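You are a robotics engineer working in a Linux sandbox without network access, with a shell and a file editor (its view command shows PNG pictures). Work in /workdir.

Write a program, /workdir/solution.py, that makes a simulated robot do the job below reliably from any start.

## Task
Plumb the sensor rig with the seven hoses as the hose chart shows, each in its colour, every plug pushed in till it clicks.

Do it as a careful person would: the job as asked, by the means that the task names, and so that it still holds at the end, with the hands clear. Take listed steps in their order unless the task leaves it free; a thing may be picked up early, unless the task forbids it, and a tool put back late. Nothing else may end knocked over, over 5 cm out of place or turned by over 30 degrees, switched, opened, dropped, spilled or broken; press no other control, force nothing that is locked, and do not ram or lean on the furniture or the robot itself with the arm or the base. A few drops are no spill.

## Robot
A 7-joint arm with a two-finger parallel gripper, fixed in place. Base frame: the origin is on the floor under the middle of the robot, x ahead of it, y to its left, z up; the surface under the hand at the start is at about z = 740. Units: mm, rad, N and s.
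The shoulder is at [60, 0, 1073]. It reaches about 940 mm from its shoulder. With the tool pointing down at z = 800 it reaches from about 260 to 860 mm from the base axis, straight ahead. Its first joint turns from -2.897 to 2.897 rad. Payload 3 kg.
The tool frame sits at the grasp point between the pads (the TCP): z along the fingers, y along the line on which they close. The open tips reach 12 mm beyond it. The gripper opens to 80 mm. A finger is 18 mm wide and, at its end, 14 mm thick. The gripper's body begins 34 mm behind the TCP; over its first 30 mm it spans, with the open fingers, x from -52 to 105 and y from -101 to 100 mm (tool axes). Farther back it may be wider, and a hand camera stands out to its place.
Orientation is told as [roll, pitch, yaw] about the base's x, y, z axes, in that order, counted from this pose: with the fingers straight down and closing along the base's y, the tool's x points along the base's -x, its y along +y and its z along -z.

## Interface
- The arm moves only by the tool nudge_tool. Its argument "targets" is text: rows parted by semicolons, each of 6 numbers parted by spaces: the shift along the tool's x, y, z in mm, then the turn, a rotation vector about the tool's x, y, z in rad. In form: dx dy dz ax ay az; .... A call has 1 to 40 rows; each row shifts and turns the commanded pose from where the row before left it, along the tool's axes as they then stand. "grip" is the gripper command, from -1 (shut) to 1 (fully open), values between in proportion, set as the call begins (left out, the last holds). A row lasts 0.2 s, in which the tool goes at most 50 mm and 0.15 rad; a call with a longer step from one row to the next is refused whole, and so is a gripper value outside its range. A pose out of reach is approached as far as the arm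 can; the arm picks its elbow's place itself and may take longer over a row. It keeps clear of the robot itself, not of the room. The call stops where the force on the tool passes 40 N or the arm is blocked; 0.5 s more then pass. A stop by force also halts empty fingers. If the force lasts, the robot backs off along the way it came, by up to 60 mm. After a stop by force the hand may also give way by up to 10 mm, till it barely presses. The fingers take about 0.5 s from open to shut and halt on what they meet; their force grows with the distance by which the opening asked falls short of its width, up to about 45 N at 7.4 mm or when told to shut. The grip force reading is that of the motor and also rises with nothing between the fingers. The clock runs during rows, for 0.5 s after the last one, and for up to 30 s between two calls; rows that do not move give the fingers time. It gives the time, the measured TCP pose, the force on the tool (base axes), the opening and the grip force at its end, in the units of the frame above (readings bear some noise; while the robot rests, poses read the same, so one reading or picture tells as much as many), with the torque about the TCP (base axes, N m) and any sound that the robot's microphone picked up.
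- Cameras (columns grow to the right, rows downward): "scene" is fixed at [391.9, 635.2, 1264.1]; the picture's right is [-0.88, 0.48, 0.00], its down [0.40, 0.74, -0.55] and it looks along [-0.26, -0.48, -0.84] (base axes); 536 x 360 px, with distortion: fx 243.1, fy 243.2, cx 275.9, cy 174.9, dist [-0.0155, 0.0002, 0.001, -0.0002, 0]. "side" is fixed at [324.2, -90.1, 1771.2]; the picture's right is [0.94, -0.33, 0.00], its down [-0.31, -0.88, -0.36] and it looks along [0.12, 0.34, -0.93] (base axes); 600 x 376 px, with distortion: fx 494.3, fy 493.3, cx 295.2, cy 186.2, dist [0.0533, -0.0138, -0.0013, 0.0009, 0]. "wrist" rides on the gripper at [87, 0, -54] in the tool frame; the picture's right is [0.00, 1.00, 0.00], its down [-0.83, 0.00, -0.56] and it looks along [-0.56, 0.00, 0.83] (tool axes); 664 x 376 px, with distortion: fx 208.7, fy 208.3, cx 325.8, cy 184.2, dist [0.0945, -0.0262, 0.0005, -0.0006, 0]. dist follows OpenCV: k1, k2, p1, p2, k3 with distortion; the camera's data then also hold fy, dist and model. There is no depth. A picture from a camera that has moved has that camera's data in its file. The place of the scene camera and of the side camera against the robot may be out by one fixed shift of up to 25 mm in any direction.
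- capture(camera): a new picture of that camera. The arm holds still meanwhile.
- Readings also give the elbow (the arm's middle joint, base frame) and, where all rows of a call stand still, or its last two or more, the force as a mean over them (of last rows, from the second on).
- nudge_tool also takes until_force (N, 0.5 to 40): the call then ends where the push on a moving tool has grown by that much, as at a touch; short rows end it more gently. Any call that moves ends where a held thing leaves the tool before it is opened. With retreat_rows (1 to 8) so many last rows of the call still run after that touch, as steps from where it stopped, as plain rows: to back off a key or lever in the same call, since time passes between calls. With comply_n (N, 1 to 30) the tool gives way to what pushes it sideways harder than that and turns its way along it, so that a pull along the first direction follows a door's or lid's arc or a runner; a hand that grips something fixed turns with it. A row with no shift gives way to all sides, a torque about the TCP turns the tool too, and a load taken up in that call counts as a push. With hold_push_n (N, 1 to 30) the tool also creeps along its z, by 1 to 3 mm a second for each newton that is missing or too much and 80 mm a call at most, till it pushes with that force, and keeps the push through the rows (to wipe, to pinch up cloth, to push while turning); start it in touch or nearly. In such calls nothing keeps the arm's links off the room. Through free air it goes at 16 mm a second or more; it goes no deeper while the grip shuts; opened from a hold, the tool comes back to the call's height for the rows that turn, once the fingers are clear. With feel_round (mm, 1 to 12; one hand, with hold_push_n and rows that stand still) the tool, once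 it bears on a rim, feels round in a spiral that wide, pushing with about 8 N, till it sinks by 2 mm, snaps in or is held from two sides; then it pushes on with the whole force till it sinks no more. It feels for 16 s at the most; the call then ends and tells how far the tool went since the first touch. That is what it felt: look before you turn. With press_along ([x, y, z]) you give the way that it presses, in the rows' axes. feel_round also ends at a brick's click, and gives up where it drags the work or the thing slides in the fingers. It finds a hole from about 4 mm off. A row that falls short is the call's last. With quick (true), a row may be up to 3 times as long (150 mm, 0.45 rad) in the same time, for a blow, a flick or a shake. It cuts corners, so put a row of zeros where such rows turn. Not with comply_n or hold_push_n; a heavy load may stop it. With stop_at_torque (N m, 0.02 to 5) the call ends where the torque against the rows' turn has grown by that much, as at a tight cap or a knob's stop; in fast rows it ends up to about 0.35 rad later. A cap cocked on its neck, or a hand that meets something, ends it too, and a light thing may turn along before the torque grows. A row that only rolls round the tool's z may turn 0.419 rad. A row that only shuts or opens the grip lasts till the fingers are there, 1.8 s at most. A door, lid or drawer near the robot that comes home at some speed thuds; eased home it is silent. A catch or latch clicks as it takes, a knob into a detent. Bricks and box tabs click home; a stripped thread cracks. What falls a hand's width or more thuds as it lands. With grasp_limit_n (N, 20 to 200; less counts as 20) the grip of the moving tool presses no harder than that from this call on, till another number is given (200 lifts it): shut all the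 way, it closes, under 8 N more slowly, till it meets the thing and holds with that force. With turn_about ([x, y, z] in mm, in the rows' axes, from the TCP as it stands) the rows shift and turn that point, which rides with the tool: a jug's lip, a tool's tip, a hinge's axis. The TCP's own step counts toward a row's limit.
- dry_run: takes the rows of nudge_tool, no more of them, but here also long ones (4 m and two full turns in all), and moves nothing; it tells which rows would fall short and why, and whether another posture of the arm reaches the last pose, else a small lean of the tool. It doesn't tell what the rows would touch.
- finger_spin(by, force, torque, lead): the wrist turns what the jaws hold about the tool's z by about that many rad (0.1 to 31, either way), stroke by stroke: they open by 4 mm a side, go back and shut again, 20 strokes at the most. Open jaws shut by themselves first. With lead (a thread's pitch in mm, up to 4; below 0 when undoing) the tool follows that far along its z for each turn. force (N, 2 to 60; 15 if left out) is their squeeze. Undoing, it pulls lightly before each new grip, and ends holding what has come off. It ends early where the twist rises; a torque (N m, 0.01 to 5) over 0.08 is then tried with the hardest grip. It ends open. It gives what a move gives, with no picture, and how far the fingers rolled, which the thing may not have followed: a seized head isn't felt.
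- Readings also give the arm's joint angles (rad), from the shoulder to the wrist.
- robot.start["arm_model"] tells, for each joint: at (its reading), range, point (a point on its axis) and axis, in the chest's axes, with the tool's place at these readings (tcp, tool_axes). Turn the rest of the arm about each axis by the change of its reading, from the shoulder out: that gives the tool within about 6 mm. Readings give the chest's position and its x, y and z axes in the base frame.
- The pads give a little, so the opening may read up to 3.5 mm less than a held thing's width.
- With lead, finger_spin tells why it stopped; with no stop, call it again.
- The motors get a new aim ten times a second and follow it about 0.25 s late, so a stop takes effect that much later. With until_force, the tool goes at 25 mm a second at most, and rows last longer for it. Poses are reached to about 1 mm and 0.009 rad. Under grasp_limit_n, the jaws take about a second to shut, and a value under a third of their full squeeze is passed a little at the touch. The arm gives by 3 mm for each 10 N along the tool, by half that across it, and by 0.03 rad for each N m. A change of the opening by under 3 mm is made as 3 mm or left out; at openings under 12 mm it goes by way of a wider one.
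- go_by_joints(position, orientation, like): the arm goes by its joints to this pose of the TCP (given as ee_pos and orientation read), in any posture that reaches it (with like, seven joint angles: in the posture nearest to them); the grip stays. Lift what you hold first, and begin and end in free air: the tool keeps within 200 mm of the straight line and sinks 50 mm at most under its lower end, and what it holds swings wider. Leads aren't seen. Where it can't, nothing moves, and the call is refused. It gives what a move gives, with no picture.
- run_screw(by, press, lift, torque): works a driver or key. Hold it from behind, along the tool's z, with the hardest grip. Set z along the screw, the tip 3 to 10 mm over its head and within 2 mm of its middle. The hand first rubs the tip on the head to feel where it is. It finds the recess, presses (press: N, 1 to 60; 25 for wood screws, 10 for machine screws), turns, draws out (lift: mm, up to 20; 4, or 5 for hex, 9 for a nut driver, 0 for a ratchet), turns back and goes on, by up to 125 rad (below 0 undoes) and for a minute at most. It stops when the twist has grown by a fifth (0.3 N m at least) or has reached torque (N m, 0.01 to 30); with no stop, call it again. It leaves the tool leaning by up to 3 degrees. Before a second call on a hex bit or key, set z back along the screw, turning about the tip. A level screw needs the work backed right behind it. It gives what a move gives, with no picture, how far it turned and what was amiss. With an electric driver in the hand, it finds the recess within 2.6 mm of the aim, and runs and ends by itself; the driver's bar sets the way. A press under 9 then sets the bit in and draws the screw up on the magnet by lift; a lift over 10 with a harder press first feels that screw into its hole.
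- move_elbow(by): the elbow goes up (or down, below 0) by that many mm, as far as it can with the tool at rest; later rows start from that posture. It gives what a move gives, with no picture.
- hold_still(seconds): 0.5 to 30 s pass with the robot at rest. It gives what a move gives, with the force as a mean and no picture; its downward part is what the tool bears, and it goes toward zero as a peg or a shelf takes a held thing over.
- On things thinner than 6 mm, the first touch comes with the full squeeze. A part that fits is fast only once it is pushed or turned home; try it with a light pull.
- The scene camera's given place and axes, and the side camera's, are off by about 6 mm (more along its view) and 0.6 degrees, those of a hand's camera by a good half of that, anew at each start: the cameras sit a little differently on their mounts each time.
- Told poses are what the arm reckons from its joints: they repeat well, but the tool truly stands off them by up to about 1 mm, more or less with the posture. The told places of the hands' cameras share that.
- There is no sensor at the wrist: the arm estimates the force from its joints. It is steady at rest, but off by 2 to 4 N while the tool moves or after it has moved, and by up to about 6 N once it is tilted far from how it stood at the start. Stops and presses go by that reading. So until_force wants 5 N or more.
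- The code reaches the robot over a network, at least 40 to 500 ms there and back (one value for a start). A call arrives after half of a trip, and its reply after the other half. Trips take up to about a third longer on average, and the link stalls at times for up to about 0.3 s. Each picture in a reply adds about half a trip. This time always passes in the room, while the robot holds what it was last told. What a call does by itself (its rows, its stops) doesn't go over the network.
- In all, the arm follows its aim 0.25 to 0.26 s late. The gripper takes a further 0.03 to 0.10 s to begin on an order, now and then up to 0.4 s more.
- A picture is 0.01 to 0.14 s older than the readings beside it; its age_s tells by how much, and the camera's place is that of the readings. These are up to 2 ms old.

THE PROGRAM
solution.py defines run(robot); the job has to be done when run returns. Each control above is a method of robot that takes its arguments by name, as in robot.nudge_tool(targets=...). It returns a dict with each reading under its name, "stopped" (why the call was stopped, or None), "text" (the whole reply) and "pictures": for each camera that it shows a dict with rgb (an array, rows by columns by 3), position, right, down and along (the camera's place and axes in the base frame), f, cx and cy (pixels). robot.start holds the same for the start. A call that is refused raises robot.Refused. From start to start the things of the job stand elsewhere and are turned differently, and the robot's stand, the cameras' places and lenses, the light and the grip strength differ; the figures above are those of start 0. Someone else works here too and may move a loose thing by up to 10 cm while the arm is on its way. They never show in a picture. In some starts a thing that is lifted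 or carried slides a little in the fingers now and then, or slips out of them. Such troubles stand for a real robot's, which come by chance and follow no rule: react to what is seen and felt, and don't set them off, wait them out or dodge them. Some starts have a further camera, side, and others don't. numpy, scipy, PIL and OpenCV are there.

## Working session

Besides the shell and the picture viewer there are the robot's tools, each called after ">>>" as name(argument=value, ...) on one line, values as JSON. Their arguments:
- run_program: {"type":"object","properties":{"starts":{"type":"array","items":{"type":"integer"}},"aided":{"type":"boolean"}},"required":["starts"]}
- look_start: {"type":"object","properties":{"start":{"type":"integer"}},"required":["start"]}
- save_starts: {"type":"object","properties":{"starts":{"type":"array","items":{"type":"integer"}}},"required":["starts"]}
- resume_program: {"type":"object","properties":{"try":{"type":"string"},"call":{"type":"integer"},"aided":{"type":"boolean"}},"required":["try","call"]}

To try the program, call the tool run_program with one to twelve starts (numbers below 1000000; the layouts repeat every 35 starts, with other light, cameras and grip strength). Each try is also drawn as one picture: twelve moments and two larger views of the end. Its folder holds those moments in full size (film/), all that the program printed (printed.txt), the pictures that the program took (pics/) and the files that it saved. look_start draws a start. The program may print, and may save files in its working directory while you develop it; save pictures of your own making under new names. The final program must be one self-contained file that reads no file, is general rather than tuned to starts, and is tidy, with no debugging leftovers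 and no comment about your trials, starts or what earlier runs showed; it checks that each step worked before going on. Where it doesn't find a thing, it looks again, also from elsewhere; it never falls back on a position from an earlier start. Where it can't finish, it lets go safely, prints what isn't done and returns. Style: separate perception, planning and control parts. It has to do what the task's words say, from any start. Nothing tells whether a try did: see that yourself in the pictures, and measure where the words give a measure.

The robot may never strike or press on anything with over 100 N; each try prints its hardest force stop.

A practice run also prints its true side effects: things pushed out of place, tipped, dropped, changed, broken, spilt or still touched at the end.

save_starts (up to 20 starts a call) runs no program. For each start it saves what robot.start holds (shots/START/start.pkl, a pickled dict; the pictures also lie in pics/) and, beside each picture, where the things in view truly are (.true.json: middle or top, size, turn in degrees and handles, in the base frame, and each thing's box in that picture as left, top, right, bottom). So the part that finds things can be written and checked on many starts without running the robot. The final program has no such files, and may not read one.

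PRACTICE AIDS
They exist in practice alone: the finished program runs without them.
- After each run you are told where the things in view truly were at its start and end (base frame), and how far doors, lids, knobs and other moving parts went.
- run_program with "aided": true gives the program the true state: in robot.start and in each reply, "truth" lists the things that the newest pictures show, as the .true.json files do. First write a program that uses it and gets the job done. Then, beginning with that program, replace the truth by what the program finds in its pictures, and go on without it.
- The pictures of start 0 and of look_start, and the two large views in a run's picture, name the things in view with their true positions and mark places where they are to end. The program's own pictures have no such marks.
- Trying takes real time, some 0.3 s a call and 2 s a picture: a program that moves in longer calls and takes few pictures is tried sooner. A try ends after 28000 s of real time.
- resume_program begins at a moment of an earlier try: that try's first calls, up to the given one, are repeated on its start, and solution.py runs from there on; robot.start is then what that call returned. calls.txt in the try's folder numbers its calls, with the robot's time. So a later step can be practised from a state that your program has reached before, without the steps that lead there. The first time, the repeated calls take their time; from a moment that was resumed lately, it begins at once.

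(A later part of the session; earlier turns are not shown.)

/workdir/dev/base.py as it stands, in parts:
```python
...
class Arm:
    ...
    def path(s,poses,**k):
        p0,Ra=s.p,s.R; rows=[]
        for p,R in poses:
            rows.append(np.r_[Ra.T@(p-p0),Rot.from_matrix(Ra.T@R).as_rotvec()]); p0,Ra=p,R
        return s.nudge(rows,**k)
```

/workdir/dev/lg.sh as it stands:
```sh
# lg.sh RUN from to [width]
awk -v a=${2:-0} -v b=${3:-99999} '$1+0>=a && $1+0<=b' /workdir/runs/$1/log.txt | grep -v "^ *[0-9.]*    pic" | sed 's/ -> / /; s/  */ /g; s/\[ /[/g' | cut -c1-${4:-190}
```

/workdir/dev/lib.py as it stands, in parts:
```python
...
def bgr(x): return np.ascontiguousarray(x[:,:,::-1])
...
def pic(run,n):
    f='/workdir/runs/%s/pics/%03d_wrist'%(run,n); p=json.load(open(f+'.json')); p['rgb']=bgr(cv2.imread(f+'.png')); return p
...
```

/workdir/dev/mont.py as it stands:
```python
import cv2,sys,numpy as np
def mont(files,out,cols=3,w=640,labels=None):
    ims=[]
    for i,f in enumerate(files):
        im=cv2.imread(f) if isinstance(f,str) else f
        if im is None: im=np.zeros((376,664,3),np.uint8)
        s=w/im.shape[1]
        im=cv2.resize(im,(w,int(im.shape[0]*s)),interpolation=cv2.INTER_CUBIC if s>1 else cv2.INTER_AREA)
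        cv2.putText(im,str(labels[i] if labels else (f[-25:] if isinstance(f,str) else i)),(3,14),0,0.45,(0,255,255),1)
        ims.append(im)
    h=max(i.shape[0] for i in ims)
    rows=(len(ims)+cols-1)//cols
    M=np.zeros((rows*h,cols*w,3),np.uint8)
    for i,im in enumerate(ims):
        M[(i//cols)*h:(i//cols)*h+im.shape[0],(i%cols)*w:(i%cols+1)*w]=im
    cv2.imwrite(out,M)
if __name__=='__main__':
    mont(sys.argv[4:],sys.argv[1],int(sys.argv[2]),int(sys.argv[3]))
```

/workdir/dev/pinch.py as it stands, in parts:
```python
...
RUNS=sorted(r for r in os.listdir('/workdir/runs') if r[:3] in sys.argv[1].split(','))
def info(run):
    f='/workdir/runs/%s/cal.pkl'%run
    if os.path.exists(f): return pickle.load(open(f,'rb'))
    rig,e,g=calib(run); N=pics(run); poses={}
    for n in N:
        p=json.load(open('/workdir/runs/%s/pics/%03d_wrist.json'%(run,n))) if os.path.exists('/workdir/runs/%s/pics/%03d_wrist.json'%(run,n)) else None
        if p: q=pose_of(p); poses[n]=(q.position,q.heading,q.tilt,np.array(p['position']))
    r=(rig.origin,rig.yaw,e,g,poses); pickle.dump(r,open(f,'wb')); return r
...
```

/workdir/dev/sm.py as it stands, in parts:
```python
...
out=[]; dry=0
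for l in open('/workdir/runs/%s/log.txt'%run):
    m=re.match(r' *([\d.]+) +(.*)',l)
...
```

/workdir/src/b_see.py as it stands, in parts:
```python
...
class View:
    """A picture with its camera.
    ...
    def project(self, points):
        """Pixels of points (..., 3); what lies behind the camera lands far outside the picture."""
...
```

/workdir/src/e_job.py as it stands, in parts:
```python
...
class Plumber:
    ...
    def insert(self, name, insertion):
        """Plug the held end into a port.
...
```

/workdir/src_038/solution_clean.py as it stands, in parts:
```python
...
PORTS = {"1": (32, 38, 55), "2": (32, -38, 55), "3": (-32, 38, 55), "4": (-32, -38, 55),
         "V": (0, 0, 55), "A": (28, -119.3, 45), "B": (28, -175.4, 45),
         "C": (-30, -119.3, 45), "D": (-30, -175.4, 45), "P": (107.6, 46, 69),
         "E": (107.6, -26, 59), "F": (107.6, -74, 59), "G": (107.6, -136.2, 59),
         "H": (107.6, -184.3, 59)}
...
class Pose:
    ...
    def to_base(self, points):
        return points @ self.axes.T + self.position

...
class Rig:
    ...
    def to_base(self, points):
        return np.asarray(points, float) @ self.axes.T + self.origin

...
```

```bash
cd /workdir && cat src/x_log.py && cat src/x_resume.py && cat dev/gapv.py dev/pinch.py dev/portview.py dev/mk.sh && diff src/b_see.py src_038/b_see.py; ls runs | tail -30
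```

```text
# ---- development log ----
import functools, traceback, pickle, time as _t
_LOG=open('log.txt','w'); _S={'cap':3000}
np.set_printoptions(precision=1,suppress=True,linewidth=220)
def L(*a):
    _LOG.write('%6.1f '%_S['p'].arm.reading['time_s']+' '.join(str(x) for x in a)+'\n'); _LOG.flush()
def _f(x):
    p=_S['p']; r=p.rig
    if isinstance(x,Plug): return 'Plug(%s h%.0f r%.0f)'%(r.to_rig(x.centre).round().astype(int),np.degrees(wrap(heading_of(x.axis)-r.yaw))%360,np.degrees(np.arcsin(x.axis[2])))
    if isinstance(x,Pose): return 'Pose(%s h%.0f t%.0f)'%(r.to_rig(x.position).round().astype(int),np.degrees(x.heading-r.yaw)%360,np.degrees(x.tilt))
    if isinstance(x,Insertion): return 'Ins(%s)'%_f(x.at_post)
    if isinstance(x,Hold): return 'Hold(%s %.0f)'%(x.centre,np.degrees(x.lean))
    if isinstance(x,(list,tuple)): return '['+' '.join(_f(y) for y in x)+']'
    if isinstance(x,(View,Plumber,Obstacles,Mats,Rig,Arm,Eye)): return '.'
    if isinstance(x,float): return '%.2f'%x
    return str(x)
def _q():
    a=_S['p'].arm; return 'q %s skew %.2f'%(np.array(a.reading['joint angles']),a.skew)
def _truth(point):
    T=[t for t in _S['p'].arm.reading.get('truth') or [] if 'plug' in t['name']]
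    return min(T,key=lambda t:np.linalg.norm(t['centre']-point),default=None)
def _save(tag,a):
    p=_S['p']; enc=lambda x:(type(x).__name__,{k:enc(v) for k,v in vars(x).items()}) if isinstance(x,(Plug,Pose,Hold,Rig,Mats,Insertion)) else [enc(y) for y in x] if isinstance(x,list) else {k:enc(v) for k,v in x.items()} if isinstance(x,dict) else x
    st={k:enc(v) for k,v in vars(p).items() if k not in('arm','eye')}
    pickle.dump({'st':st,'error':p.eye.error,'gains':p.eye.gains,'aim':p.arm.aim,'args':enc(list(a))},open('state_%04d_%s.pkl'%(_S['n'],tag),'wb'))
def _wrap(owner,name,args=False,save=False):
    fn=owner[name] if isinstance(owner,dict) else getattr(owner,name)
    @functools.wraps(fn)
    def w(*a,**k):
        if save: _save(name,a[1:]); L('>>',name,_f(a[1:]),'call',_S['n'],_q())
        try: r=fn(*a,**k)
        except Trouble as e: L(name,'TROUBLE',e,_f(_S['p'].arm.pose)); raise
        if not save: L(name,_f(a) if args else '','->',_f(r))
        return r
    if isinstance(owner,dict): owner[name]=w
    else: setattr(owner,name,w)
for n in ('loose_plugs','plan_set_down'): _wrap(globals(),n)
for n in ('seat','pick','set_down','unplug','sweep_clear'): _wrap(Plumber,n)
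for n in ('insert','plug_next','lay_out','carry'): _wrap(Plumber,n,True,True)
_uf=Arm.unfold
def _unf(s):
    x=_q(); _uf(s); L('unfold',x,'>',_q(),s.reading['stopped'] or '')
Arm.unfold=_unf
_in=Plumber.inspect
def _insp(s):
    b=set(s.seated); _in(s); L('inspect lost',b-s.seated,'pic',_S['k'])
Plumber.inspect=_insp
_fl=Arm.feel
def _feel(s,*a,**k):
    r=_fl(s,*a,**k)
    if r and k.get('force',0)>=9: L('   caught',_f(s.pose),'F',s.force)
    return r
Arm.feel=_feel
_fh=fit_held
def fit_held(views,hold):
    r=_fh(views,hold); d=r[1].centre-hold.centre; _S['view']=views[-1]
    _S['held']='slide %.1f y %.1f score %.2f'%(d@hold.axis,d[1],r[0])
    if len(views)==1: L('held',_S['held'],'pic',_S['k'],_hand())
    if not r[1].sound: L('unsound',_S['held'],'pic',_S['k'])
    return r
def _hand():
    pose=_S['p'].arm.pose; t=_truth(pose.position)
    if not t or np.linalg.norm(t['centre']-pose.position)>40: return ''
    return 'hand %s lean %.0f'%(pose.to_tool(np.array(t['centre'])),t['tilt']*0+-np.degrees(pose.tilt)+abs(90-t['tilt']))
_mp=measure_plug
def measure_plug(close,distant,colour,guess,rig,sup):
    r=_mp(close,distant,colour,guess,rig,sup); t=_truth(r.centre); x=''
    if t and np.linalg.norm(t['centre']-r.centre)<20: x='true d %s rise %d'%(rig.axes.T@(t['centre']-r.centre),abs(90-t['tilt']))
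    else: t=None
    L('measure',_f(r),x,'side %.2f'%outline_match(close[:1],colour,r,1.2),'pic',_S['k'])
    pickle.dump((_S['k'],len(distant),colour,guess.centre,guess.axis,rig.origin,rig.yaw,_S['p'].eye.error,_S['p'].eye.gains,t),open('measure_%03d.pkl'%_S['k'],'wb'))
    return r
_sight=Plumber.sight
def _sg(s,name,facing,detour):
    if detour: L('   detour',_f(detour))
    r=_sight(s,name,facing,detour); P=s.rig.port(name); sc,seen=match_port(_S['view'],P,6.); _S['P']=P; _S['B']=tool_axes(facing[0],0)*[1,-1,-1]; _S['t']=[]
    L('sight',_S['held'],'port %.2f'%sc,(seen-P)@_S['B'],'pic',_S['k']); return r
Plumber.sight=_sg
def _state():
    p=_S['p']; pose=p.arm.pose; t=_truth(pose.position); B=_S['B']; x='ball %s'%((pose.to_base(p.holding.ball)-_S['P'])@B) if p.holding else ''
    if t and np.linalg.norm(t['centre']-pose.position)<40: x+=' true %s hand %s tilt %s'%((t['centre']-_S['P'])@B,pose.to_tool(np.array(t['centre'])),t['tilt'])
    return x+' F %s'%(p.arm.force@B)
_touch=Plumber.touch
def _tc(s,*a):
    r=_touch(s,*a); _S['t'].append('-' if r is None else '%.1f'%r); return r
Plumber.touch=_tc
def _after(name):
    fn=getattr(Plumber,name)
    def w(s,*a,**k):
        _S['quiet']=[]
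        try: r=fn(s,*a,**k)
        except Trouble: L('  ',name,'failed',' '.join(_S['t']),_state()); _S['t']=[]; raise
        finally: q=_S['quiet']; _S['quiet']=None
        L('  ',name,_f(s.arm.clicked if name=='push' else r),' '.join(_S['t']),_f(s.holding) if name=='turn_upright' else '',_state(),' '.join(q) if name=='push' else ''); _S['t']=[]; return r
    setattr(Plumber,name,w)
for n in ('turn_upright','find_hole','stand_over','push','regrip','draw_out'): _after(n)
_hg=hose_in_gap
def hose_in_gap(view,colour,port):
    r=_hg(view,colour,port); s=_S['p']; L('   gap',colour,'%.1f'%r,'pic',_S['k']); name=min(PORTS,key=lambda n:np.linalg.norm(s.rig.port(n)-port))
    pickle.dump((name,_S['k'],view.picture['rgb'],{k:x for k,x in view.picture.items() if k!='rgb'},s.eye.error,s.eye.gains,view.pose.position,view.pose.heading,view.pose.tilt,s.holding.centre,s.holding.lean,port,s.arm.width),open('exp_%s_%03d.pkl'%(name,_S['k']),'wb'))
    return r
_fp=Plumber.find_plug
def _find(s,colour):
    try: return _fp(s,colour)
    except Trouble: _where(s,colour); raise
def _where(s,colour): L('truth',[(s.rig.to_rig(np.array(t['centre'])).round().astype(int).tolist(),t['tilt']) for t in s.arm.reading.get('truth') or [] if 'plug' in t['name'] and colour in t['name']],'pic',_S['k'])
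Plumber.find_plug=_find
_sc=Plumber.spot
def _scan(s,views,colours,*a):
    r=_sc(s,views,colours,*a)
    if s.anchor is not None and not s.choose_plug(colours[0]): _where(s,colours[0])
    return r
Plumber.spot=_scan
_cr=Plumber.track_rig
def _check(s,*a):
    o=s.rig; r=_cr(s,*a)
    if s.rig is not o: L('rig moved',s.rig.origin-o.origin,'%.2f'%np.degrees(s.rig.yaw-o.yaw))
    return r
Plumber.track_rig=_check
class _Cap(BaseException): pass
class _R:
    def __init__(s,r): s.r=r; s.start=r.start; s.Refused=r.Refused; _S.setdefault('n',0)
    def __getattr__(s,n):
        fn=getattr(s.r,n)
        def w(**k):
            r=fn(**k); _S['n']+=1; p=_S['p']
            if n=='dry_run' and 'every row is in reach' not in r: L('   dry no',r['text'][:200].replace('\n',' '))
            if n=='move_elbow': x=_q(); p.arm.note(r); L('   elbow',x,'>',_q(),r['stopped'] or '')
            if n=='capture': _S['k']=_S.get('k',0)+1; L('   pic',_S['k'])
            if n=='nudge_tool':
                p.arm.reading=r
                if r['time_s']>_S['cap']: raise _Cap
                if _S.get('quiet') is not None: _S['quiet'].append('%.0f@%.0f'%(r['force'][2],r['ee_pos'][2]-_S['P'][2]))
                elif (r['stopped'] and 'as much as was asked' not in r['stopped']) or r.get('heard') or np.linalg.norm(r['force'])>12: L('     #%d'%_S['n'],_f(p.arm.pose) if p.rig else '','F',r['force'],r['grip_width'],r.get('heard',''),(r['stopped'] or '')[:110])
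            return r
        return w
_init=Plumber.__init__
def _i(s,robot): _init(s,robot); _S['p']=s
Plumber.__init__=_i
_run=run
def run(robot):
    try: _run(_R(robot))
    except (Exception,_Cap): L(traceback.format_exc()); print(traceback.format_exc()[-100:])
    print('seated',''.join(sorted(_S['p'].seated)))

import base64
def _dec(x):
    if isinstance(x,tuple) and len(x)==2 and isinstance(x[0],str) and isinstance(x[1],dict):
        o=object.__new__(globals()[x[0]]); o.__dict__.update({k:_dec(v) for k,v in x[1].items()}); return o
    if isinstance(x,list): return [_dec(y) for y in x]
    if isinstance(x,dict): return {k:_dec(v) for k,v in x.items()}
    return x
def go(p,args):
    name,ins=args; arm=p.arm; facing=(ins.home.heading,ins.home.tilt)
    arm.raise_elbow(); p.track_rig([p.eye.look()],6)
    port=p.sight(name,facing); p.turn_upright(port,facing); p.find_hole(port,facing)
    B=_S['B']; a=level(facing[0]); l=level(facing[0]+np.pi/2)
    def st(tag=''):
        t=_truth(arm.pose.position); c=np.array(t['centre'])
        L('ST',tag,'tcp',((arm.pose.position-port)@B),'c',((c-port)@B),'hand',arm.pose.to_tool(c),'t',t['tilt'],'F',(arm.force@B).round(),arm.width,arm.clicked)
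    lowest=Insertion.into(port,p.holding,*facing).home.position[2]-6
    p.holding=p.holding.upright(facing[1]); arm.clicked=False
    p.push(port,port+a,facing[0],lowest); st('pushed')
    for _ in range(3): arm.shift(UP*0.3*arm.force[2],rest=2); st('eased')
    arm.grip(18); arm.shift(rest=3); st('open')
    p.eye.look()
    p.holding=Hold(np.array([-1.5,0,11.]),np.pi/2-facing[1])
    side=(arm.pose.position-port)@l
    arm.move(Pose.placing(p.holding.centre,port+side*l+14*UP,*facing),speed=15); st('moved')
    arm.grip(0); arm.shift(rest=2); st('shut')
    for i in range(9):
        arm.shift(UP*-1,UP*-1,rest=2); st('push')
        if arm.clicked: break
    arm.shift(UP*0.4*arm.force[2]); arm.grip(22); st('end')

def _run(robot):
    s=_dec(pickle.loads(base64.b64decode('gASVpA0AAAAAAAB9lCiMAnN0lH2UKIwDcmlnlIwDUmlnlH2UKIwGb3JpZ2lulIwWbnVtcHkuX2NvcmUubXVsdGlhcnJheZSMDF9yZWNvbnN0cnVjdJSTlIwFbnVtcHmUjAduZGFycmF5lJOUSwCFlEMBYpSHlFKUKEsBSwOFlGgKjAVkdHlwZZSTlIwCZjiUiYiHlFKUKEsDjAE8lE5OTkr/////Sv////9LAHSUYolDGFgzz5Du33pAGBoI1jCadUA+d0Bijh+HQJR0lGKMA3lhd5RoB4wGc2NhbGFylJOUaBZDCM0Zmaqj7eI/lIaUUpR1hpSMBG1hdHOUjARNYXRzlH2UKIwGaGVpZ2h0lGgdaBZDCD53QGKOk4dAlIaUUpSMBWVkZ2VzlF2UKGgJaAxLAIWUaA6HlFKUKEsBSxBLA4aUaBaJQoABAABiqa6m4n3Yv0aNMs9rkO2/gI2dpUyTe0A8jTLPa5Dtv5Gprqbifdg/VZDN/3bFXMDUqa6m4n3YPy+NMs9rkO0//8u7xW9yh8A8jTLPa5Dtv5Gprqbifdi/7gPiETjCcUDIYcimem/pv7xegZHdauO/iVssC1Y0eEBQjTLPa5DtPzOprqbifdi/XVAarWAiY8DUqa6m4n3Yvy+NMs9rkO0/J9TJwDopgMBFoHj/zlvjv5MRyjDyeuk/KVLWEJC9dsA8jTLPa5DtP5Gprqbifdg/HVP0uP1JgsDFYcimem/pP75egZHdauM/hsjbGaSxhMAb6BY6TpjjPxFl3a+JTOm/y5pt7Ji7aEC2AiaED6bjP3mwJFXcQem/JgeCwKKRaEBiqa6m4n3YP0aNMs9rkO2/DUPMtyaockB0JVoEsPviPxCx0Yjewum/cDYBj/k6akAVuFtpKmTjP66ReJuWdOm/jm7WE/xQaUAIbQKF40zjP9oXcylBhum/bDCHL+aOaUCUdJRiaAloDEsAhZRoDoeUUpQoSwFLDksDhpRoFolCUAEAADOprqbifdi/UI0yz2uQ7b+0NuOE66JpQJGprqbifdg/PI0yz2uQ7T9rIG472xd+wF2NMs9rkO2/76iupuJ92L9WpYiRHfeAQO3uLzlVyee/LAd9s9xn5b/Ev4tYjH58QC+NMs9rkO0/1KmupuJ92L/QmdtvM/qGwPTSYXBdC+Y/usDtSR8y57/O2Jb7QaN/wJGprqbifdg/PI0yz2uQ7b9j87ZNSg9zwLyTkcUhXuU/LApIPhPS57+zcMc7LXx+wC+NMs9rkO2/1KmupuJ92D/LwIhaPQ9/QAKXCeDIweW/whs2TTF35z9j9Ro4qfZ0QJGprqbifdi/PI0yz2uQ7T8QQ75s7TdUQKSXCWzVbeW/rCrWJvTD5z8kFbKgX4d0QF2NMs9rkO0/76iupuJ92D9KAtzvT2+JwOnuLzlVyec/MAd9s9xn5T/Z7eDw/rOFwJR0lGJldYaUjAZzZWF0ZWSUj5QojAFHlIwBRpSQjAVseWluZ5R9lCiMBXdoaXRllF2UKIwEUGx1Z5R9lCiMBmNlbnRyZZRoCWgMSwCFlGgOh5RSlChLAUsDhZRoFolDGGAalyqxA4dADqsWW2+uaUA+d0BijpOHQJR0lGK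MBGF4aXOUaAloDEsAhZRoDoeUUpQoSwFLA4WUaBaJQxjefZ69mKXkv5Zk4lSzcug/AAAAAAAAAACUdJRidYaUaEB9lChoQmgJaAxLAIWUaA6HlFKUKEsBSwOFlGgWiUMYC82iqQ8dhkDxiZzwCYlmQD53QGKOk4dAlHSUYmhJaAloDEsAhZRoDoeUUpQoSwFLA4WUaBaJQxi0U3d+MC/lv8JJxSbc++c/AAAAAAAAAACUdJRidYaUZYwEYmx1ZZRdlChoQH2UKGhCaAloDEsAhZRoDoeUUpQoSwFLA4WUaBaJQxiTfD5qT8R0QHxLX2NiQYBAPndAYo6Th0CUdJRiaEloCWgMSwCFlGgOh5RSlChLAUsDhZRoFolDGMFVdFgJUeM/Z9vzuh2D6b8AAAAAAAAAgJR0lGJ1hpRoQH2UKGhCaAloDEsAhZRoDoeUUpQoSwFLA4WUaBaJQxiYBPL7at9yQNTbIfRjEX9APndAYo6Th0CUdJRiaEloCWgMSwCFlGgOh5RSlChLAUsDhZRoFolDGADxidm7j+M/gr7y/CpT6b8AAAAAAAAAgJR0lGJ1hpRljAZ5ZWxsb3eUXZQoaEB9lChoQmgJaAxLAIWUaA6HlFKUKEsBSwOFlGgWiUMYzhQqVidOZ0DSuj27TKV5QD53QGKOk4dAlHSUYmhJaAloDEsAhZRoDoeUUpQoSwFLA4WUaBaJQxh1e0ArHNDiPzeAho/C4um/AAAAAAAAAICUdJRidYaUaEB9lChoQmgJaAxLAIWUaA6HlFKUKEsBSwOFlGgWiUMYD/S3Yzwsa0DQN5YUFxJ7QD53QGKOk4dAlHSUYmhJaAloDEsAhZRoDoeUUpQoSwFLA4WUaBaJQxiTxg6flkTjP/0Q18mFjOm/AAAAAAAAAICUdJRidYaUZYwDcmVklF2UKGhAfZQoaEJoCWgMSwCFlGgOh5RSlChLAUsDhZRoFolDGHqnIk2OlG5AYKPj/phefEA+d0BijpOHQJR0lGJoSWgJaAxLAIWUaA6HlFKUKEsBSwOFlGgWiUMYoJ3hmI+z4z8iMTPnVTfpvwAAAAAAAACAlHSUYnWGlGhAfZQoaEJoCWgMSwCFlGgOh5RSlChLAUsDhZRoFolDGBIXunLWMHFAPGhZNN3PfUA+d0BijpOHQJR0lGJoSWgJaAxLAIWUaA6HlFKUKEsBSwOFlGgWiUMYJ+4vPNwd4z9W8tT1jKnpvwAAAAAAAACAlHSUYnWGlGWMBWdyZWVulF2UKGhAfZQoaEJoCWgMSwCFlGgOh5RSlChLAUsDhZRoFolDGOKfsfhQdXZA+MdY0hLpgEA+d0BijpOHQJR0lGJoSWgJaAxLAIWUaA6HlFKUKEsBSwOFlGgWiUMYI3HejwXA4z/+FEWdlC3pvwAAAAAAAACAlHSUYnWGlGhAfZQoaEJoCWgMSwCFlGgOh5RSlChLAUsDhZRoFolDGEXso/k9WXhAt+kVdU6lgUA+d0BijpOHQJR0lGJoSWgJaAxLAIWUaA6HlFKUKEsBSwOFlGgWiUMYoMmUF8bM4z97CDijjiPpvwAAAAAAAACAlHSUYnWGlGV1jAV0cmllZJRdlIwFc3BhcmWUXZQoaEB9lChoQmhFaEloTHWGlGhAfZQoaEJoVGhJaFp1hpRljAhleHBlY3RlZJR9lCiMAkZHlGgJaAxLAIWUaA6HlFKUKEsBSwOFlGgWiUMYanoKf9frg0BH+NT++hFSQFolLtySqIdAlHSUYowCSFaUaAloDEsAhZRoDoeUUpQoSwFLA4WUaBaJQxjhlg2XqXCDQLzj5Y8IU0BAPndAYo6Th0CUdJRidYwEaG9zZZRo6IwHaG9sZGluZ5SMBEhvbGSUfZQoaEJoCWgMSwCFlGgOh5RSlChLAUsDhZRoFolDGAYD8jJgmgjAAAAAAAAAAAAiBswM+0okQJR0lGKMBGxlYW6UaB1oFkMIGC1EVPsh6T+UhpRSlHWGlIwFdGFrZW6UaEB9lChoQmgJaAxLAIWUaA6HlFKUKEsBSwOFlGgWiUMYYCBawCkEhEDE6IqN8hdeQFYfCn0to4dAlHSUYmhJaAloDEsAhZRoDoeUUpQoSwFLA4WUaBaJQxjKKzyeiHvlv3tL85OSt+c/AAAAAAAAAACUdJRidYaUjARsYWlklGhAfZQoaEJo62hJaAloDEsAhZRoDoeUUpQoSwFLA4WUaBaJQxgKip5MOXmqvAAAAAAAAPC/AAAAAAAAAACUdJRidYaUjAhzZXRiYWNrc5RLAHWMBWVycm9ylGgJaAxLAIWUaA6HlFKUKEsBSwaFlGgWiUMwhswU17i49z8KY+4/j1voP7RMzy4lJhjA0gRQViF/Gb/nS6sqnI1JP9VTZjJXsYK/lHSUYowFZ2F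pbnOUaAloDEsAhZRoDoeUUpQoSwFLA4WUaBaJQxgD1gpYK2DtPwIukrO+F/A/H/P32oh18T+UdJRijANhaW2UaAloDEsAhZRoDoeUUpQoSwFLA4WUaBaJQxg4eIA9gQ2DQC6Ava12RW5AAAAAAABwjECUdJRijARhcmdzlF2UKIwBSJSMCUluc2VydGlvbpR9lCiMB2F0X3Bvc3SUjARQb3NllH2UKIwIcG9zaXRpb26UaAloDEsAhZRoDoeUUpQoSwFLA4WUaBaJQxjVP/jdTguDQG+iCJmSQG5A+4f5pROsiUCUdJRijAdoZWFkaW5nlGgdaBZDCIdE50oYV+Y/lIaUUpSMBHRpbHSUaB1oFkMIh0TnShhX1j+UhpRSlHWGlIwGdHVybmVklGoyAQAAfZQoajQBAABoCWgMSwCFlGgOh5RSlChLAUsDhZRoFolDGC5p0x8ra4NA4BIke1GCb0AsV3KB1r+JQJR0lGJqOwEAAGo+AQAAaj8BAABqQgEAAHWGlIwEaG9tZZRqMgEAAH2UKGo0AQAAaAloDEsAhZRoDoeUUpQoSwFLA4WUaBaJQxg7YH98ramDQOE7guQPKnBA+SM/TqOgiUCUdJRiajsBAABqPgEAAGo/AQAAakIBAAB1hpR1hpRldS4='))); _S['n']=152; _S['k']=0
    p=Plumber(robot); p.__dict__.update(s['st']); p.eye.error,p.eye.gains,p.arm.aim=s['error'],s['gains'],s['aim']
    go(p,s['args'])
import sys,os; sys.path.insert(0,'/workdir/dev')
exec(open('/workdir/dev/expv.py').read().split("if __name__")[0])
R=sorted(r for r in os.listdir('/workdir/runs') if r[:3]==sys.argv[1]); name=sys.argv[2]; cols=[]; W=150
for run in R:
    col=[]
    for f in sorted(glob.glob('/workdir/runs/%s/exp_%s_*.pkl'%(run,name))):
        v,h,port=load(run,f.split('exp_')[1][:-4]); c=v.project(port[None]+UP*12)[0]; S=1.35
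        im=cv2.warpAffine(bgr(v.rgb),np.array([[S,0,W/2-c[0]*S],[0,S,W/2-c[1]*S]]),(W,W),flags=cv2.INTER_CUBIC); im=(255*(im/255.)**0.65).astype(np.uint8)
        cv2.putText(im,'%s %d'%(run[9:],hose_in_gap(v,'blue',port)),(2,11),0,0.42,(0,255,255),1); col.append(im)
    cols.append(col)
n=max(map(len,cols))
cv2.imwrite('/workdir/view/a.png',np.hstack([np.vstack(c+[np.zeros((W,W,3),np.uint8)]*(n-len(c))) for c in cols]))
import sys,os; sys.path.insert(0,'/workdir/dev')
exec(open('/workdir/dev/lib.py').read())
from multiprocessing import Pool
RUNS=sorted(r for r in os.listdir('/workdir/runs') if r[:3] in sys.argv[1].split(','))
def info(run):
    f='/workdir/runs/%s/cal.pkl'%run
    if os.path.exists(f): return pickle.load(open(f,'rb'))
    rig,e,g=calib(run); N=pics(run); poses={}
    for n in N:
        p=json.load(open('/workdir/runs/%s/pics/%03d_wrist.json'%(run,n))) if os.path.exists('/workdir/runs/%s/pics/%03d_wrist.json'%(run,n)) else None
        if p: q=pose_of(p); poses[n]=(q.position,q.heading,q.tilt,np.array(p['position']))
    r=(rig.origin,rig.yaw,e,g,poses); pickle.dump(r,open(f,'wb')); return r
def last_sight(rig,poses,name):
    P=rig.port(name); S=[n for n,p in poses.items() if np.linalg.norm((p[0]-P)[:2])<28 and p[0][2]-P[2]<62]
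    return S
if __name__=='__main__':
    with Pool(4) as pool: I=pool.map(info,RUNS)
    name=sys.argv[2]; T=[]
    for run,(o,yaw,e,g,poses) in zip(RUNS,I):
        rig=Rig(o,yaw); P=rig.port(name)+UP*4; S=last_sight(rig,poses,name); last=max(S)
        C=sorted((np.linalg.norm(p[3]-P),n) for n,p in poses.items() if n>last); got=[]
        for d,n in C:
            v=View(pic(run,n),e,g)
            if not v.shows(P[None],15)[0]: continue
            way=unit(v.position-P); loc=Pose(*poses[n][:3]).to_tool(P)
            if way[2]>0.93 or v.project(P[None])[0,1]>270 or any(way@w>0.9 for w,_ in got): continue
            c=v.project(P[None])[0]; s=d/65
            im=cv2.warpAffine(bgr(v.rgb),np.array([[s,0,65-c[0]*s],[0,s,65-c[1]*s]]),(130,130),flags=cv2.INTER_CUBIC)
            im=(255*(im/255.)**0.75).astype(np.uint8); got.append((way,im))
            if len(got)==2: break
        ims=[i for _,i in got]+[np.zeros((130,130,3),np.uint8)]*2; t=np.hstack(ims[:2]+[np.zeros((130,4,3),np.uint8)])
        cv2.putText(t,run[1:3]+'_'+run[9:],(2,11),0,0.4,(0,255,255),1); T.append(t)
    while len(T)%6: T.append(T[0]*0)
    cv2.imwrite('/workdir/view/p%s.png'%name,np.vstack([np.hstack(T[i:i+6]) for i in range(0,len(T),6)]))
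import sys; sys.path.insert(0,'/workdir/dev')
exec(open('/workdir/dev/lib.py').read())
run,name,first=sys.argv[1],sys.argv[2],int(sys.argv[3])
rig,e,g=calib(run); P=rig.port(name)+UP*6; C=[]
for n in pics(run):
    if n<first: continue
    v=View(pic(run,n),e,g); d=np.linalg.norm(v.position-P)
    if v.shows(P[None],15)[0]: C.append((d,n,v))
C=sorted(sorted(C,key=lambda c:c[0])[:int(sys.argv[4])],key=lambda c:c[1]); T=[]
for d,n,v in C:
    c=v.project(P[None])[0]; S=d/45
    im=cv2.warpAffine(bgr(v.rgb),np.array([[S,0,160-c[0]*S],[0,S,160-c[1]*S]]),(320,320),flags=cv2.INTER_CUBIC)
    cv2.putText(im,'%d d%d'%(n,d),(3,14),0,0.5,(0,255,255),1); T.append(im)
while len(T)%4: T.append(T[0]*0)
cv2.imwrite('/workdir/view/a.png',np.vstack([np.hstack(T[i:i+4]) for i in range(0,len(T),4)]))
cd /workdir; cat src/a_head.py src/b_see.py src/c_plan.py src/d_arm.py src/e_job.py "$@" > solution.py; python3 -m py_compile solution.py && wc -l solution.py
377,384d376
< 
< 
< def hose_in_gap(view, colour, port):
<     """The area in square mm that a hose covers of the gap between a port and a plug whose tip is in its hole."""
<     step = 0.5
<     side = unit(np.cross(UP, port - view.position))
<     gap = port + level_grid(np.array([0.0, 5.5, 0.0]), 10, 5.5, step)[..., :2] @ np.array([side, UP])
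<     return step ** 2 * np.sum(view.colour_at(colour, gap) > 0.7)
039_start105019
039_start157523
039_start210024
039_start262525
039_start315026
039_start367527
039_start420029
039_start472530
039_start525032
039_start52517
039_start577533
039_start630008
041_start140015
041_start157523
041_start210024
041_start280021
041_start367527
041_start614430
041_start678204
041_start741976
042_start140015
042_start157523
042_start175016
042_start210024
042_start280021
042_start35007
042_start367527
042_start614430
042_start678204
042_start741976
```

View /workdir/start0/pics/000_side.png

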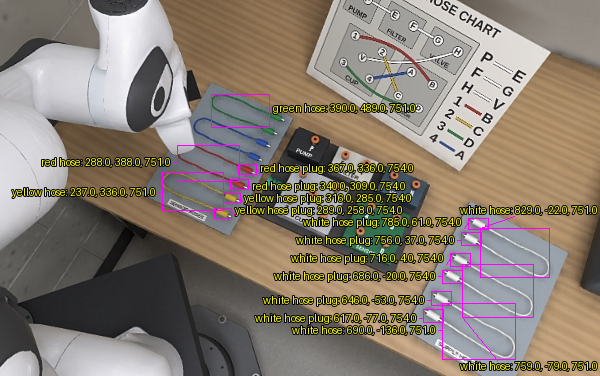

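```bash
cd /workdir && ls runs/038_start678204 | head -30; ls runs/038_start678204/film; for r in runs/037_* runs/038_*; do echo -n "$(basename $r) "; grep -E '>> insert' $r/log.txt | sed -E 's/.*insert \[([0-9A-Z]) Ins\(Pose\(\[[^]]*\] h([0-9]+) t([0-9]+).*/\1:\2\/\3/' | tr '\n' ' '; echo; done
```

```text
cal.pkl
calls.txt
film
film.png
log.txt
measure_014.pkl
measure_022.pkl
measure_030.pkl
measure_038.pkl
measure_047.pkl
measure_055.pkl
measure_063.pkl
measure_071.pkl
measure_079.pkl
measure_087.pkl
measure_095.pkl
measure_103.pkl
measure_111.pkl
measure_119.pkl
pics
printed.txt
solution.py
state_0031_plug_next.pkl
state_0051_lay_out.pkl
state_0056_insert.pkl
state_0080_plug_next.pkl
state_0100_carry.pkl
state_0102_insert.pkl
state_0135_plug_next.pkl
state_0155_lay_out.pkl
00_0s.png
01_53s.png
02_101s.png
03_163s.png
04_236s.png
05_343s.png
06_479s.png
07_661s.png
08_864s.png
09_1066s.png
10_1247s.png
11_1418s.png
037_start105014 G:136/20 F:136/20 H:136/20 V:136/20 A:126/20 4:136/20 C:126/20 2:16/20 1:326/20 B:256/20 3:266/20 D:266/20 P:226/20 E:226/20 
037_start140015 G:142/20 F:142/20 H:162/20 V:122/20 A:132/20 4:122/20 C:122/20 2:12/20 1:322/20 B:252/20 3:282/20 D:272/20 P:222/20 E:222/20 
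037_start175016 G:140/20 F:140/20 H:160/20 V:120/20 A:130/20 4:130/20 C:120/20 2:100/20 1:270/20 B:250/20 3:280/20 D:270/20 P:220/20 E:220/20 
037_start210018 G:141/20 F:141/20 H:141/20 V:121/20 A:131/20 4:131/20 C:121/20 2:101/20 1:321/20 B:251/20 3:281/20 D:271/20 P:221/20 E:221/20 
037_start245020 G:138/20 F:138/20 H:138/20 V:118/20 A:128/20 4:128/20 C:118/20 2:98/20 1:278/20 B:258/20 3:278/20 D:268/20 P:228/20 E:198/20 
037_start280021 G:139/20 F:139/20 H:139/20 V:129/20 A:129/20 4:129/20 C:119/20 2:359/20 1:319/20 B:259/20 3:279/20 D:269/20 P:9/20 E:199/20 
037_start315028 G:140/20 F:140/20 H:160/20 V:120/20 A:130/20 4:130/20 C:120/20 2:360/20 1:320/20 B:250/20 B:250/20 3:280/20 D:270/20 P:220/20 E:200/20 
037_start350031 G:136/20 F:136/20 H:136/20 V:136/20 A:126/20 4:136/20 C:126/20 2:16/20 1:326/20 B:256/20 3:266/20 D:266/20 P:226/20 E:226/20 
037_start35007 G:139/20 F:139/20 H:169/20 V:119/20 A:129/20 4:129/20 C:119/20 2:359/20 1:279/20 B:259/20 3:279/20 D:269/20 P:9/20 E:199/20 
037_start385022 G:138/20 F:138/20 H:138/20 V:118/20 A:128/20 4:128/20 C:118/20 2:88/20 1:278/20 B:258/20 3:268/20 D:268/20 P:298/20 E:198/20 
037_start420034 G:142/20 F:142/20 H:142/20 H:122/25 V:122/20 A:82/20 4:122/20 C:122/20 2:82/20 1:272/20 B:252/20 3:272/20 D:272/20 P:302/15 E:222/20 
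037_start70008 G:142/20 F:142/20 H:162/20 V:122/20 A:132/20 4:122/20 C:112/20 2:2/20 1:272/20 B:252/20 3:282/20 D:272/20 P:222/20 P:232/20 E:222/20 
038_start455000 G:135/25 F:135/20 H:135/20 V:125/20 A:125/20 4:125/20 C:115/20 2:105/20 1:275/20 B:255/20 3:285/20 D:275/20 P:235/20 E:225/20 
038_start486886 G:133/20 F:133/20 H:133/25 V:123/20 A:133/20 4:123/20 C:113/20 2:103/20 1:273/20 B:253/20 3:283/20 D:273/20 P:303/15 E:223/20 
038_start518772 G:145/20 F:135/20 H:125/20 V:125/20 A:125/20 4:125/20 C:115/20 2:105/20 1:275/20 B:255/20 3:285/20 D:275/20 P:235/20 E:225/20 
038_start550658 G:133/20 F:133/20 H:133/25 V:123/20 A:133/20 4:123/20 C:113/20 2:103/20 1:273/20 B:253/20 3:283/20 D:273/20 P:303/15 E:223/20 
038_start582544 G:135/25 F:135/20 H:135/25 V:125/20 A:125/20 4:125/20 C:115/20 2:85/20 1:275/20 B:255/20 3:265/20 D:275/20 P:295/20 E:225/20 
038_start614430 G:140/20 F:140/20 H:140/20 V:130/20 A:130/20 4:130/20 C:120/20 2:360/20 1:270/20 B:250/20 3:280/20 D:270/20 P:230/20 E:200/20 
038_start646316 G:144/20 F:134/20 H:134/20 V:124/20 A:124/20 4:124/20 C:114/20 2:4/20 1:274/20 B:254/20 3:284/20 D:274/20 P:234/20 E:224/20 
038_start678204 G:141/20 F:141/20 H:71/15 V:121/20 A:131/20 4:131/20 C:121/20 2:101/20 1:271/20 B:251/20 3:281/20 D:271/20 P:221/20 E:221/20 
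038_start710090 G:138/20 F:138/20 H:138/20 V:118/20 A:128/20 4:128/20 C:118/20 2:98/20 1:278/20 B:258/20 B:258/20 3:278/20 D:268/20 P:228/20 E:198/20 
038_start741976 G:138/20 F:138/20 H:68/20 V:118/20 A:128/20 4:128/20 C:118/20 2:98/20 1:318/20 B:258/20 3:278/20 D:268/20 P:228/20 E:198/20 
038_start773862 G:140/20 F:140/20 H:60/10 V:120/20 A:80/20 A:80/20 4:130/20 C:70/10 2:90/20 1:270/20 B:250/20 3:280/20 D:270/20 P:300/15 E:200/20 
038_start805748 G:133/20 F:133/20 H:63/15 V:123/20 A:83/20 4:123/20 C:113/20 2:93/20 1:273/20 B:253/20 3:283/20 D:273/20 P:233/20 E:223/20 
```

```bash
cd /workdir && cat dev/lib.py dev/endview.py dev/sightC.py; sh dev/lg.sh 038_start678204 0 3000 170 | grep -vE 'loose_plugs|elbow|unfold|pic [0-9]+$' | head -5; grep -nE '>> ' runs/038_start678204/log.txt | cut -c1-170 | head -40
```

```text
import sys,pickle,glob,json,time; sys.path.insert(0,'/workdir/dev')
for f in ('a_head','b_see','c_plan','d_arm','e_job'): exec(open('/workdir/src/%s.py'%f).read())
from mont import mont
def bgr(x): return np.ascontiguousarray(x[:,:,::-1])
_C=np.column_stack([[0,1,0],[-0.83,0,-0.56],[-0.56,0,0.83]]); _C=_C/np.linalg.norm(_C,axis=0)
def pic(run,n):
    f='/workdir/runs/%s/pics/%03d_wrist'%(run,n); p=json.load(open(f+'.json')); p['rgb']=bgr(cv2.imread(f+'.png')); return p
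def pics(run): return sorted({0}|{int(f.split('/')[-1][:-10]) for f in glob.glob('/workdir/runs/%s/pics/*_wrist.png'%run)})
def pose_of(p):
    T=np.column_stack([p[k] for k in ('right','down','along')])@_C.T
    return Pose(np.array(p['position'])-T@CAMERA,np.arctan2(T[0,1],-T[1,1]),np.arctan2(-T[2,0],-T[2,2]))
def calib(run):
    V=[View(pic(run,n)) for n in pics(run)[1:5]]; rig=max((find_rig(v) for v in V[:2]),key=lambda f:f[0])[1]
    rig,e,n=fit_rig(V,rig,np.zeros(6),True); return rig,e,colour_gains(V,rig)
np.set_printoptions(precision=1,suppress=True,linewidth=200)
def dec(x):
    if isinstance(x,tuple) and len(x)==2 and isinstance(x[0],str) and isinstance(x[1],dict):
        o=object.__new__(globals()[x[0]]); o.__dict__.update({k:dec(v) for k,v in x[1].items()}); return o
    if isinstance(x,list): return [dec(y) for y in x]
    if isinstance(x,dict): return {k:dec(v) for k,v in x.items()}
    return x
def state(run,call,tag): return dec(pickle.load(open('/workdir/runs/%s/state_%04d_%s.pkl'%(run,call,tag),'rb')))
import sys; sys.path.insert(0,'/workdir/dev')
exec(open('/workdir/dev/lib.py').read())
out=[]
for run in sys.argv[2:]:
    rig,e,g=calib(run)
    row=[]
    for n in pics(run)[-3:][:2]:
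        v=View(pic(run,n),e,g)
        P=np.array([rig.port(k)+UP*14 for k in PORTS]); px=v.project(P)
        c=(px.min(0)+px.max(0))/2; S=2.0; W,H=160,110
        M=np.array([[S,0,(W-c[0])*S-0*W],[0,S,(H-c[1])*S]])
        M[0,2]=W*S/1.0/1-c[0]*S-W*S/2*0; M[0,2]=240-c[0]*S; M[1,2]=170-c[1]*S
        im=cv2.warpAffine(bgr(v.rgb),M,(480,340),flags=cv2.INTER_CUBIC)
        for k,p in zip(PORTS,px):
            q=(M@np.r_[p,1]).astype(int); cv2.putText(im,k,(int(q[0])+7,int(q[1])-7),0,0.45,(255,0,255),1,cv2.LINE_AA)
        cv2.putText(im,run[9:],(3,14),0,0.5,(0,255,255),1)
        row.append(im)
    out.append(row[1] if sys.argv[1]=='one' else np.hstack(row))
cols=3 if sys.argv[1]=='one' else 1
while len(out)%cols: out.append(out[0]*0)
cv2.imwrite('/workdir/view/end.png',np.vstack([np.hstack(out[i:i+cols]) for i in range(0,len(out),cols)]))
import sys,os; sys.path.insert(0,'/workdir/dev')
sys.argv=[sys.argv[0]]+sys.argv[1:]
src=open('/workdir/dev/pinch.py').read().split("if __name__")[0]; exec(src)
name=sys.argv[2]; T=[]
for run in RUNS:
    o,yaw,e,g,poses=info(run); rig=Rig(o,yaw); S=last_sight(rig,poses,name); n=max(S)
    im=bgr(pic(run,n)['rgb'])[110:376,190:460]; im=(255*(im/255.)**0.7).astype(np.uint8); im=cv2.resize(im,(200,197))
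    cv2.putText(im,run[1:3]+'_'+run[9:]+' h%d n%d'%(np.degrees(poses[n][1]-yaw)%360,len(S)),(2,11),0,0.4,(0,255,255),1); T.append(im)
while len(T)%8: T.append(T[0]*0)
cv2.imwrite('/workdir/view/a.png',np.vstack([np.hstack(T[i:i+8]) for i in range(0,len(T),8)]))
 31.3 >> plug_next [white] call 31 q [0.3 0.8 -0.3 1.2 0.2 1.4 -0.2] skew 0.20
 84.3 held slide -1.6 y 0.3 score 0.52 pic 15 
 84.3 pick Plug([77 -276 15] h89 r0)
 84.3 >> lay_out [Ins(Pose([120 -147 82] h141 t20)) Plug([81 -355 14] h263 r0)] call 51 q [0. 1.1 0.1 1.2 0.6 1.3 0.8] skew 0.04
 108.7 >> insert [G Ins(Pose([120 -147 82] h141 t20))] call 56 q [0.4 0.4 0. 2. -0.3 0.4 0.5] skew 0.05
16:  31.3 >> plug_next [white] call 31 q [ 0.3  0.8 -0.3  1.2  0.2  1.4 -0.2] skew 0.20
27:  84.3 >> lay_out [Ins(Pose([ 120 -147   82] h141 t20)) Plug([  81 -355   14] h263 r0)] call 51 q [0.  1.1 0.1 1.2 0.6 1.3 0.8] skew 0.04
28: 108.7 >> insert [G Ins(Pose([ 120 -147   82] h141 t20))] call 56 q [ 0.4  0.4  0.   2.  -0.3  0.4  0.5] skew 0.05
37: 145.5 >> plug_next [white] call 80 q [ 0.5  0.3 -0.   2.1 -0.2  0.4  0.5] skew 0.03
48: 171.0 >> carry [Pose([120 -84  82] h141 t20) [640.5 280.5 798.6]] call 100 q [ 0.3  1.  -0.2  1.4 -1.2  0.5 -1.2] skew 0.02
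49: 185.6 >> insert [F Ins(Pose([120 -84  82] h141 t20))] call 102 q [ 0.6  0.2 -0.   2.1 -0.2  0.5  0.6] skew 0.00
60: 235.8 >> plug_next [white] call 135 q [ 0.6  0.2 -0.1  2.2 -0.3  0.5  0.6] skew 0.01
71: 269.4 >> lay_out [Ins(Pose([ 101 -202   81] h71 t15)) Plug([  69 -401   14] h260 r0)] call 155 q [ 0.1  1.  -0.1  1.4  0.6  1.4  0.5] skew 0.09
72: 295.8 >> insert [H Ins(Pose([ 101 -202   81] h71 t15))] call 160 q [ 0.8  0.6 -0.5  1.8  0.   0.8  1.5] skew 0.40
82: 334.6 >> plug_next [white] call 185 q [ 0.8  0.5 -0.3  1.7 -0.1  1.   1.6] skew 0.28
95: 365.4 >> carry [Pose([  9 -14  78] h121 t20) [676.8 249.  798.6]] call 209 q [ 0.3  1.  -0.3  1.5 -1.3  0.3 -1.2] skew 0.07
96: 381.7 >> insert [V Ins(Pose([  9 -14  78] h121 t20))] call 211 q [ 0.6 -0.1  0.1  2.5 -0.5  0.6  1.2] skew 0.13
105: 421.4 >> plug_next [blue] call 236 q [ 0.7 -0.1  0.   2.5 -0.5  0.5  1.3] skew 0.10
117: 452.9 >> lay_out [Ins(Pose([  39 -132   68] h131 t20)) Plug([  70 -335   14] h281 r0)] call 257 q [ 1.   0.8  0.2  1.8 -1.1  1.1 -0.6] skew 0.27
118: 484.8 >> insert [A Ins(Pose([  39 -132   68] h131 t20))] call 262 q [ 0.8  0.3 -0.4  2.3 -0.2  0.3  0.6] skew 0.35
127: 524.4 >> plug_next [blue] call 286 q [ 0.9  0.1 -0.5  2.4 -0.3  0.4  0.7] skew 0.42
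138: 550.2 >> carry [Pose([-21 -50  78] h131 t20) [575.6 231.5 784.6]] call 306 q [ 0.3  1.  -0.2  1.5 -1.6  0.2 -1. ] skew 0.04
139: 567.4 >> insert [4 Ins(Pose([-21 -50  78] h131 t20))] call 309 q [ 0.3 -0.2  0.2  2.6 -0.3  0.4  0.8] skew 0.30
148: 603.9 >> plug_next [yellow] call 332 q [ 0.3 -0.2  0.2  2.6 -0.4  0.4  0.9] skew 0.30
160: 636.0 >> lay_out [Ins(Pose([ -21 -133   68] h121 t20)) Plug([  23 -333   14] h284 r0)] call 353 q [ 0.8  0.5  0.5  2.4 -1.2  1.1 -0.2] skew 0.61
161: 667.2 >> insert [C Ins(Pose([ -21 -133   68] h121 t20))] call 358 q [ 0.5  0.1 -0.2  2.5 -0.6  0.3  1. ] skew 0.07
172: 723.0 >> plug_next [yellow] call 396 q [ 0.5 -0.1 -0.2  2.5 -0.5  0.5  1. ] skew 0.07
183: 750.8 >> carry [Pose([ 35 -54  78] h101 t20) [537.5 187.7 784.6]] call 416 q [ 0.1  0.8  0.   1.7 -1.   0.5 -1.2] skew 0.12
184: 766.5 >> insert [2 Ins(Pose([ 35 -54  78] h101 t20))] call 418 q [ 0.1  0.1  0.5  2.3 -0.5  0.7  1.5] skew 0.60
196: 817.9 >> plug_next [red] call 452 q [ 0.1  0.1  0.5  2.3 -0.5  0.7  1.6] skew 0.56
208: 851.6 >> lay_out [Ins(Pose([32 55 78] h271 t20)) Plug([-75 230  14] h119 r0)] call 473 q [ 0.9  0.6  0.4  2.2 -1.2  1.1 -0.4] skew 0.43
210: 877.4 >> insert [1 Ins(Pose([32 55 78] h271 t20))] call 479 q [ 0.7  0.2 -0.1  2.2  0.5  0.8 -2.1] skew 0.12
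221: 925.9 >> plug_next [red] call 512 q [ 0.6  0.1 -0.1  2.2  0.4  1.  -2.1] skew 0.09
232: 948.5 >> carry [Pose([  33 -160   68] h251 t20) [459.4 337.6 794.6]] call 532 q [0.7 0.5 0.2 2.4 1.1 0.8 0.4] skew 0.11
233: 965.1 >> insert [B Ins(Pose([  33 -160   68] h251 t20))] call 535 q [ 0.4  0.3 -0.1  1.9  0.4  1.1 -2.1] skew 0.14
242:1003.6 >> plug_next [green] call 559 q [ 0.4  0.3 -0.1  1.9  0.4  1.1 -2.1] skew 0.14
254:1039.2 >> lay_out [Ins(Pose([-35  54  78] h281 t20)) Plug([-74 254  14] h101 r0)] call 580 q [ 1.1  0.9  0.1  1.7 -1.   1.1 -0.7] skew 0.11
255:1065.9 >> insert [3 Ins(Pose([-35  54  78] h281 t20))] call 585 q [ 0.9  0.1 -0.3  2.4  0.5  0.8 -2.3] skew 0.33
266:1114.5 >> plug_next [green] call 617 q [ 0.9 -0.  -0.3  2.3  0.4  1.  -2.3] skew 0.32
277:1138.5 >> carry [Pose([ -30 -159   68] h271 t20) [417.4 289.3 794.6]] call 637 q [0.8 0.4 0.3 2.5 1.5 0.6 0.4] skew 0.08
278:1155.5 >> insert [D Ins(Pose([ -30 -159   68] h271 t20))] call 639 q [ 0.7  0.2 -0.5  2.   0.4  1.2 -2.4] skew 0.46
291:1218.7 >> plug_next [white] call 681 q [ 0.6  0.2 -0.4  2.   0.4  1.2 -2.5] skew 0.38
302:1249.1 >> lay_out [Ins(Pose([120  57  92] h221 t20)) Plug([ 66 262  14] h101 r0)] call 701 q [-0.1  0.9  0.   1.6  0.5  1.4  0.5] skew 0.01
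304:1280.8 >> insert [P Ins(Pose([120  57  92] h221 t20))] call 707 q [ 0.2  0.4  0.6  2.2  0.2  0.4 -1.1] skew 0.48
314:1316.8 >> plug_next [white] call 731 q [ 0.   0.2  0.7  2.2  0.3  0.6 -1.1] skew 0.59
```

```bash
cd /workdir && cat > dev/loopv.py <<'EOF'
import sys,os,re; sys.path.insert(0,'/workdir/dev')
src=open('/workdir/dev/pinch.py').read().split("if __name__")[0]; exec(src)
name=sys.argv[2]; T=[]
for run in RUNS:
    o,yaw,e,g,poses=info(run); rig=Rig(o,yaw)
    L=open('/workdir/runs/%s/log.txt'%run).read()
    m=re.search(r'>> insert \[%s .*?pic (\d+)'%name,L,re.S)
    if not m: continue
    n=int(m.group(1)); v=View(pic(run,n),e,g)
    ys,xs=np.meshgrid(np.linspace(60,-270,250),np.linspace(130,-150,212))
    P=rig.to_base(np.stack([xs,ys,np.full_like(xs,float(sys.argv[3]) if len(sys.argv)>3 else 80)],-1))
    px=v.project(P.reshape(-1,3)).reshape(*xs.shape,2).astype(np.float32)
    im=cv2.remap(bgr(v.rgb),px[...,0],px[...,1],cv2.INTER_CUBIC); im=(255*(im/255.)**0.7).astype(np.uint8)
    for k,(x,y,z) in PORTS.items(): cv2.putText(im,k,(int((60-y)/330*250)-3,int((130-x)/280*212)+4),0,0.35,(255,0,255),1)
    cv2.putText(im,run[1:3]+'_'+run[9:],(2,11),0,0.4,(0,255,255),1); T.append(im)
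while len(T)%6: T.append(T[0]*0)
cv2.imwrite('/workdir/view/a.png',np.vstack([np.hstack(T[i:i+6]) for i in range(0,len(T),6)]))
EOF
python3 dev/loopv.py 037,038 C 85
```

```text
Traceback (most recent call last):
  File "/workdir/dev/loopv.py", line 9, in <module>
    n=int(m.group(1)); v=View(pic(run,n),e,g)
                              ~~~^^^^^^^
  File "<string>", line 7, in pic
FileNotFoundError: [Errno 2] No such file or directory: '/workdir/runs/037_start105014/pics/064_wrist.json'
```

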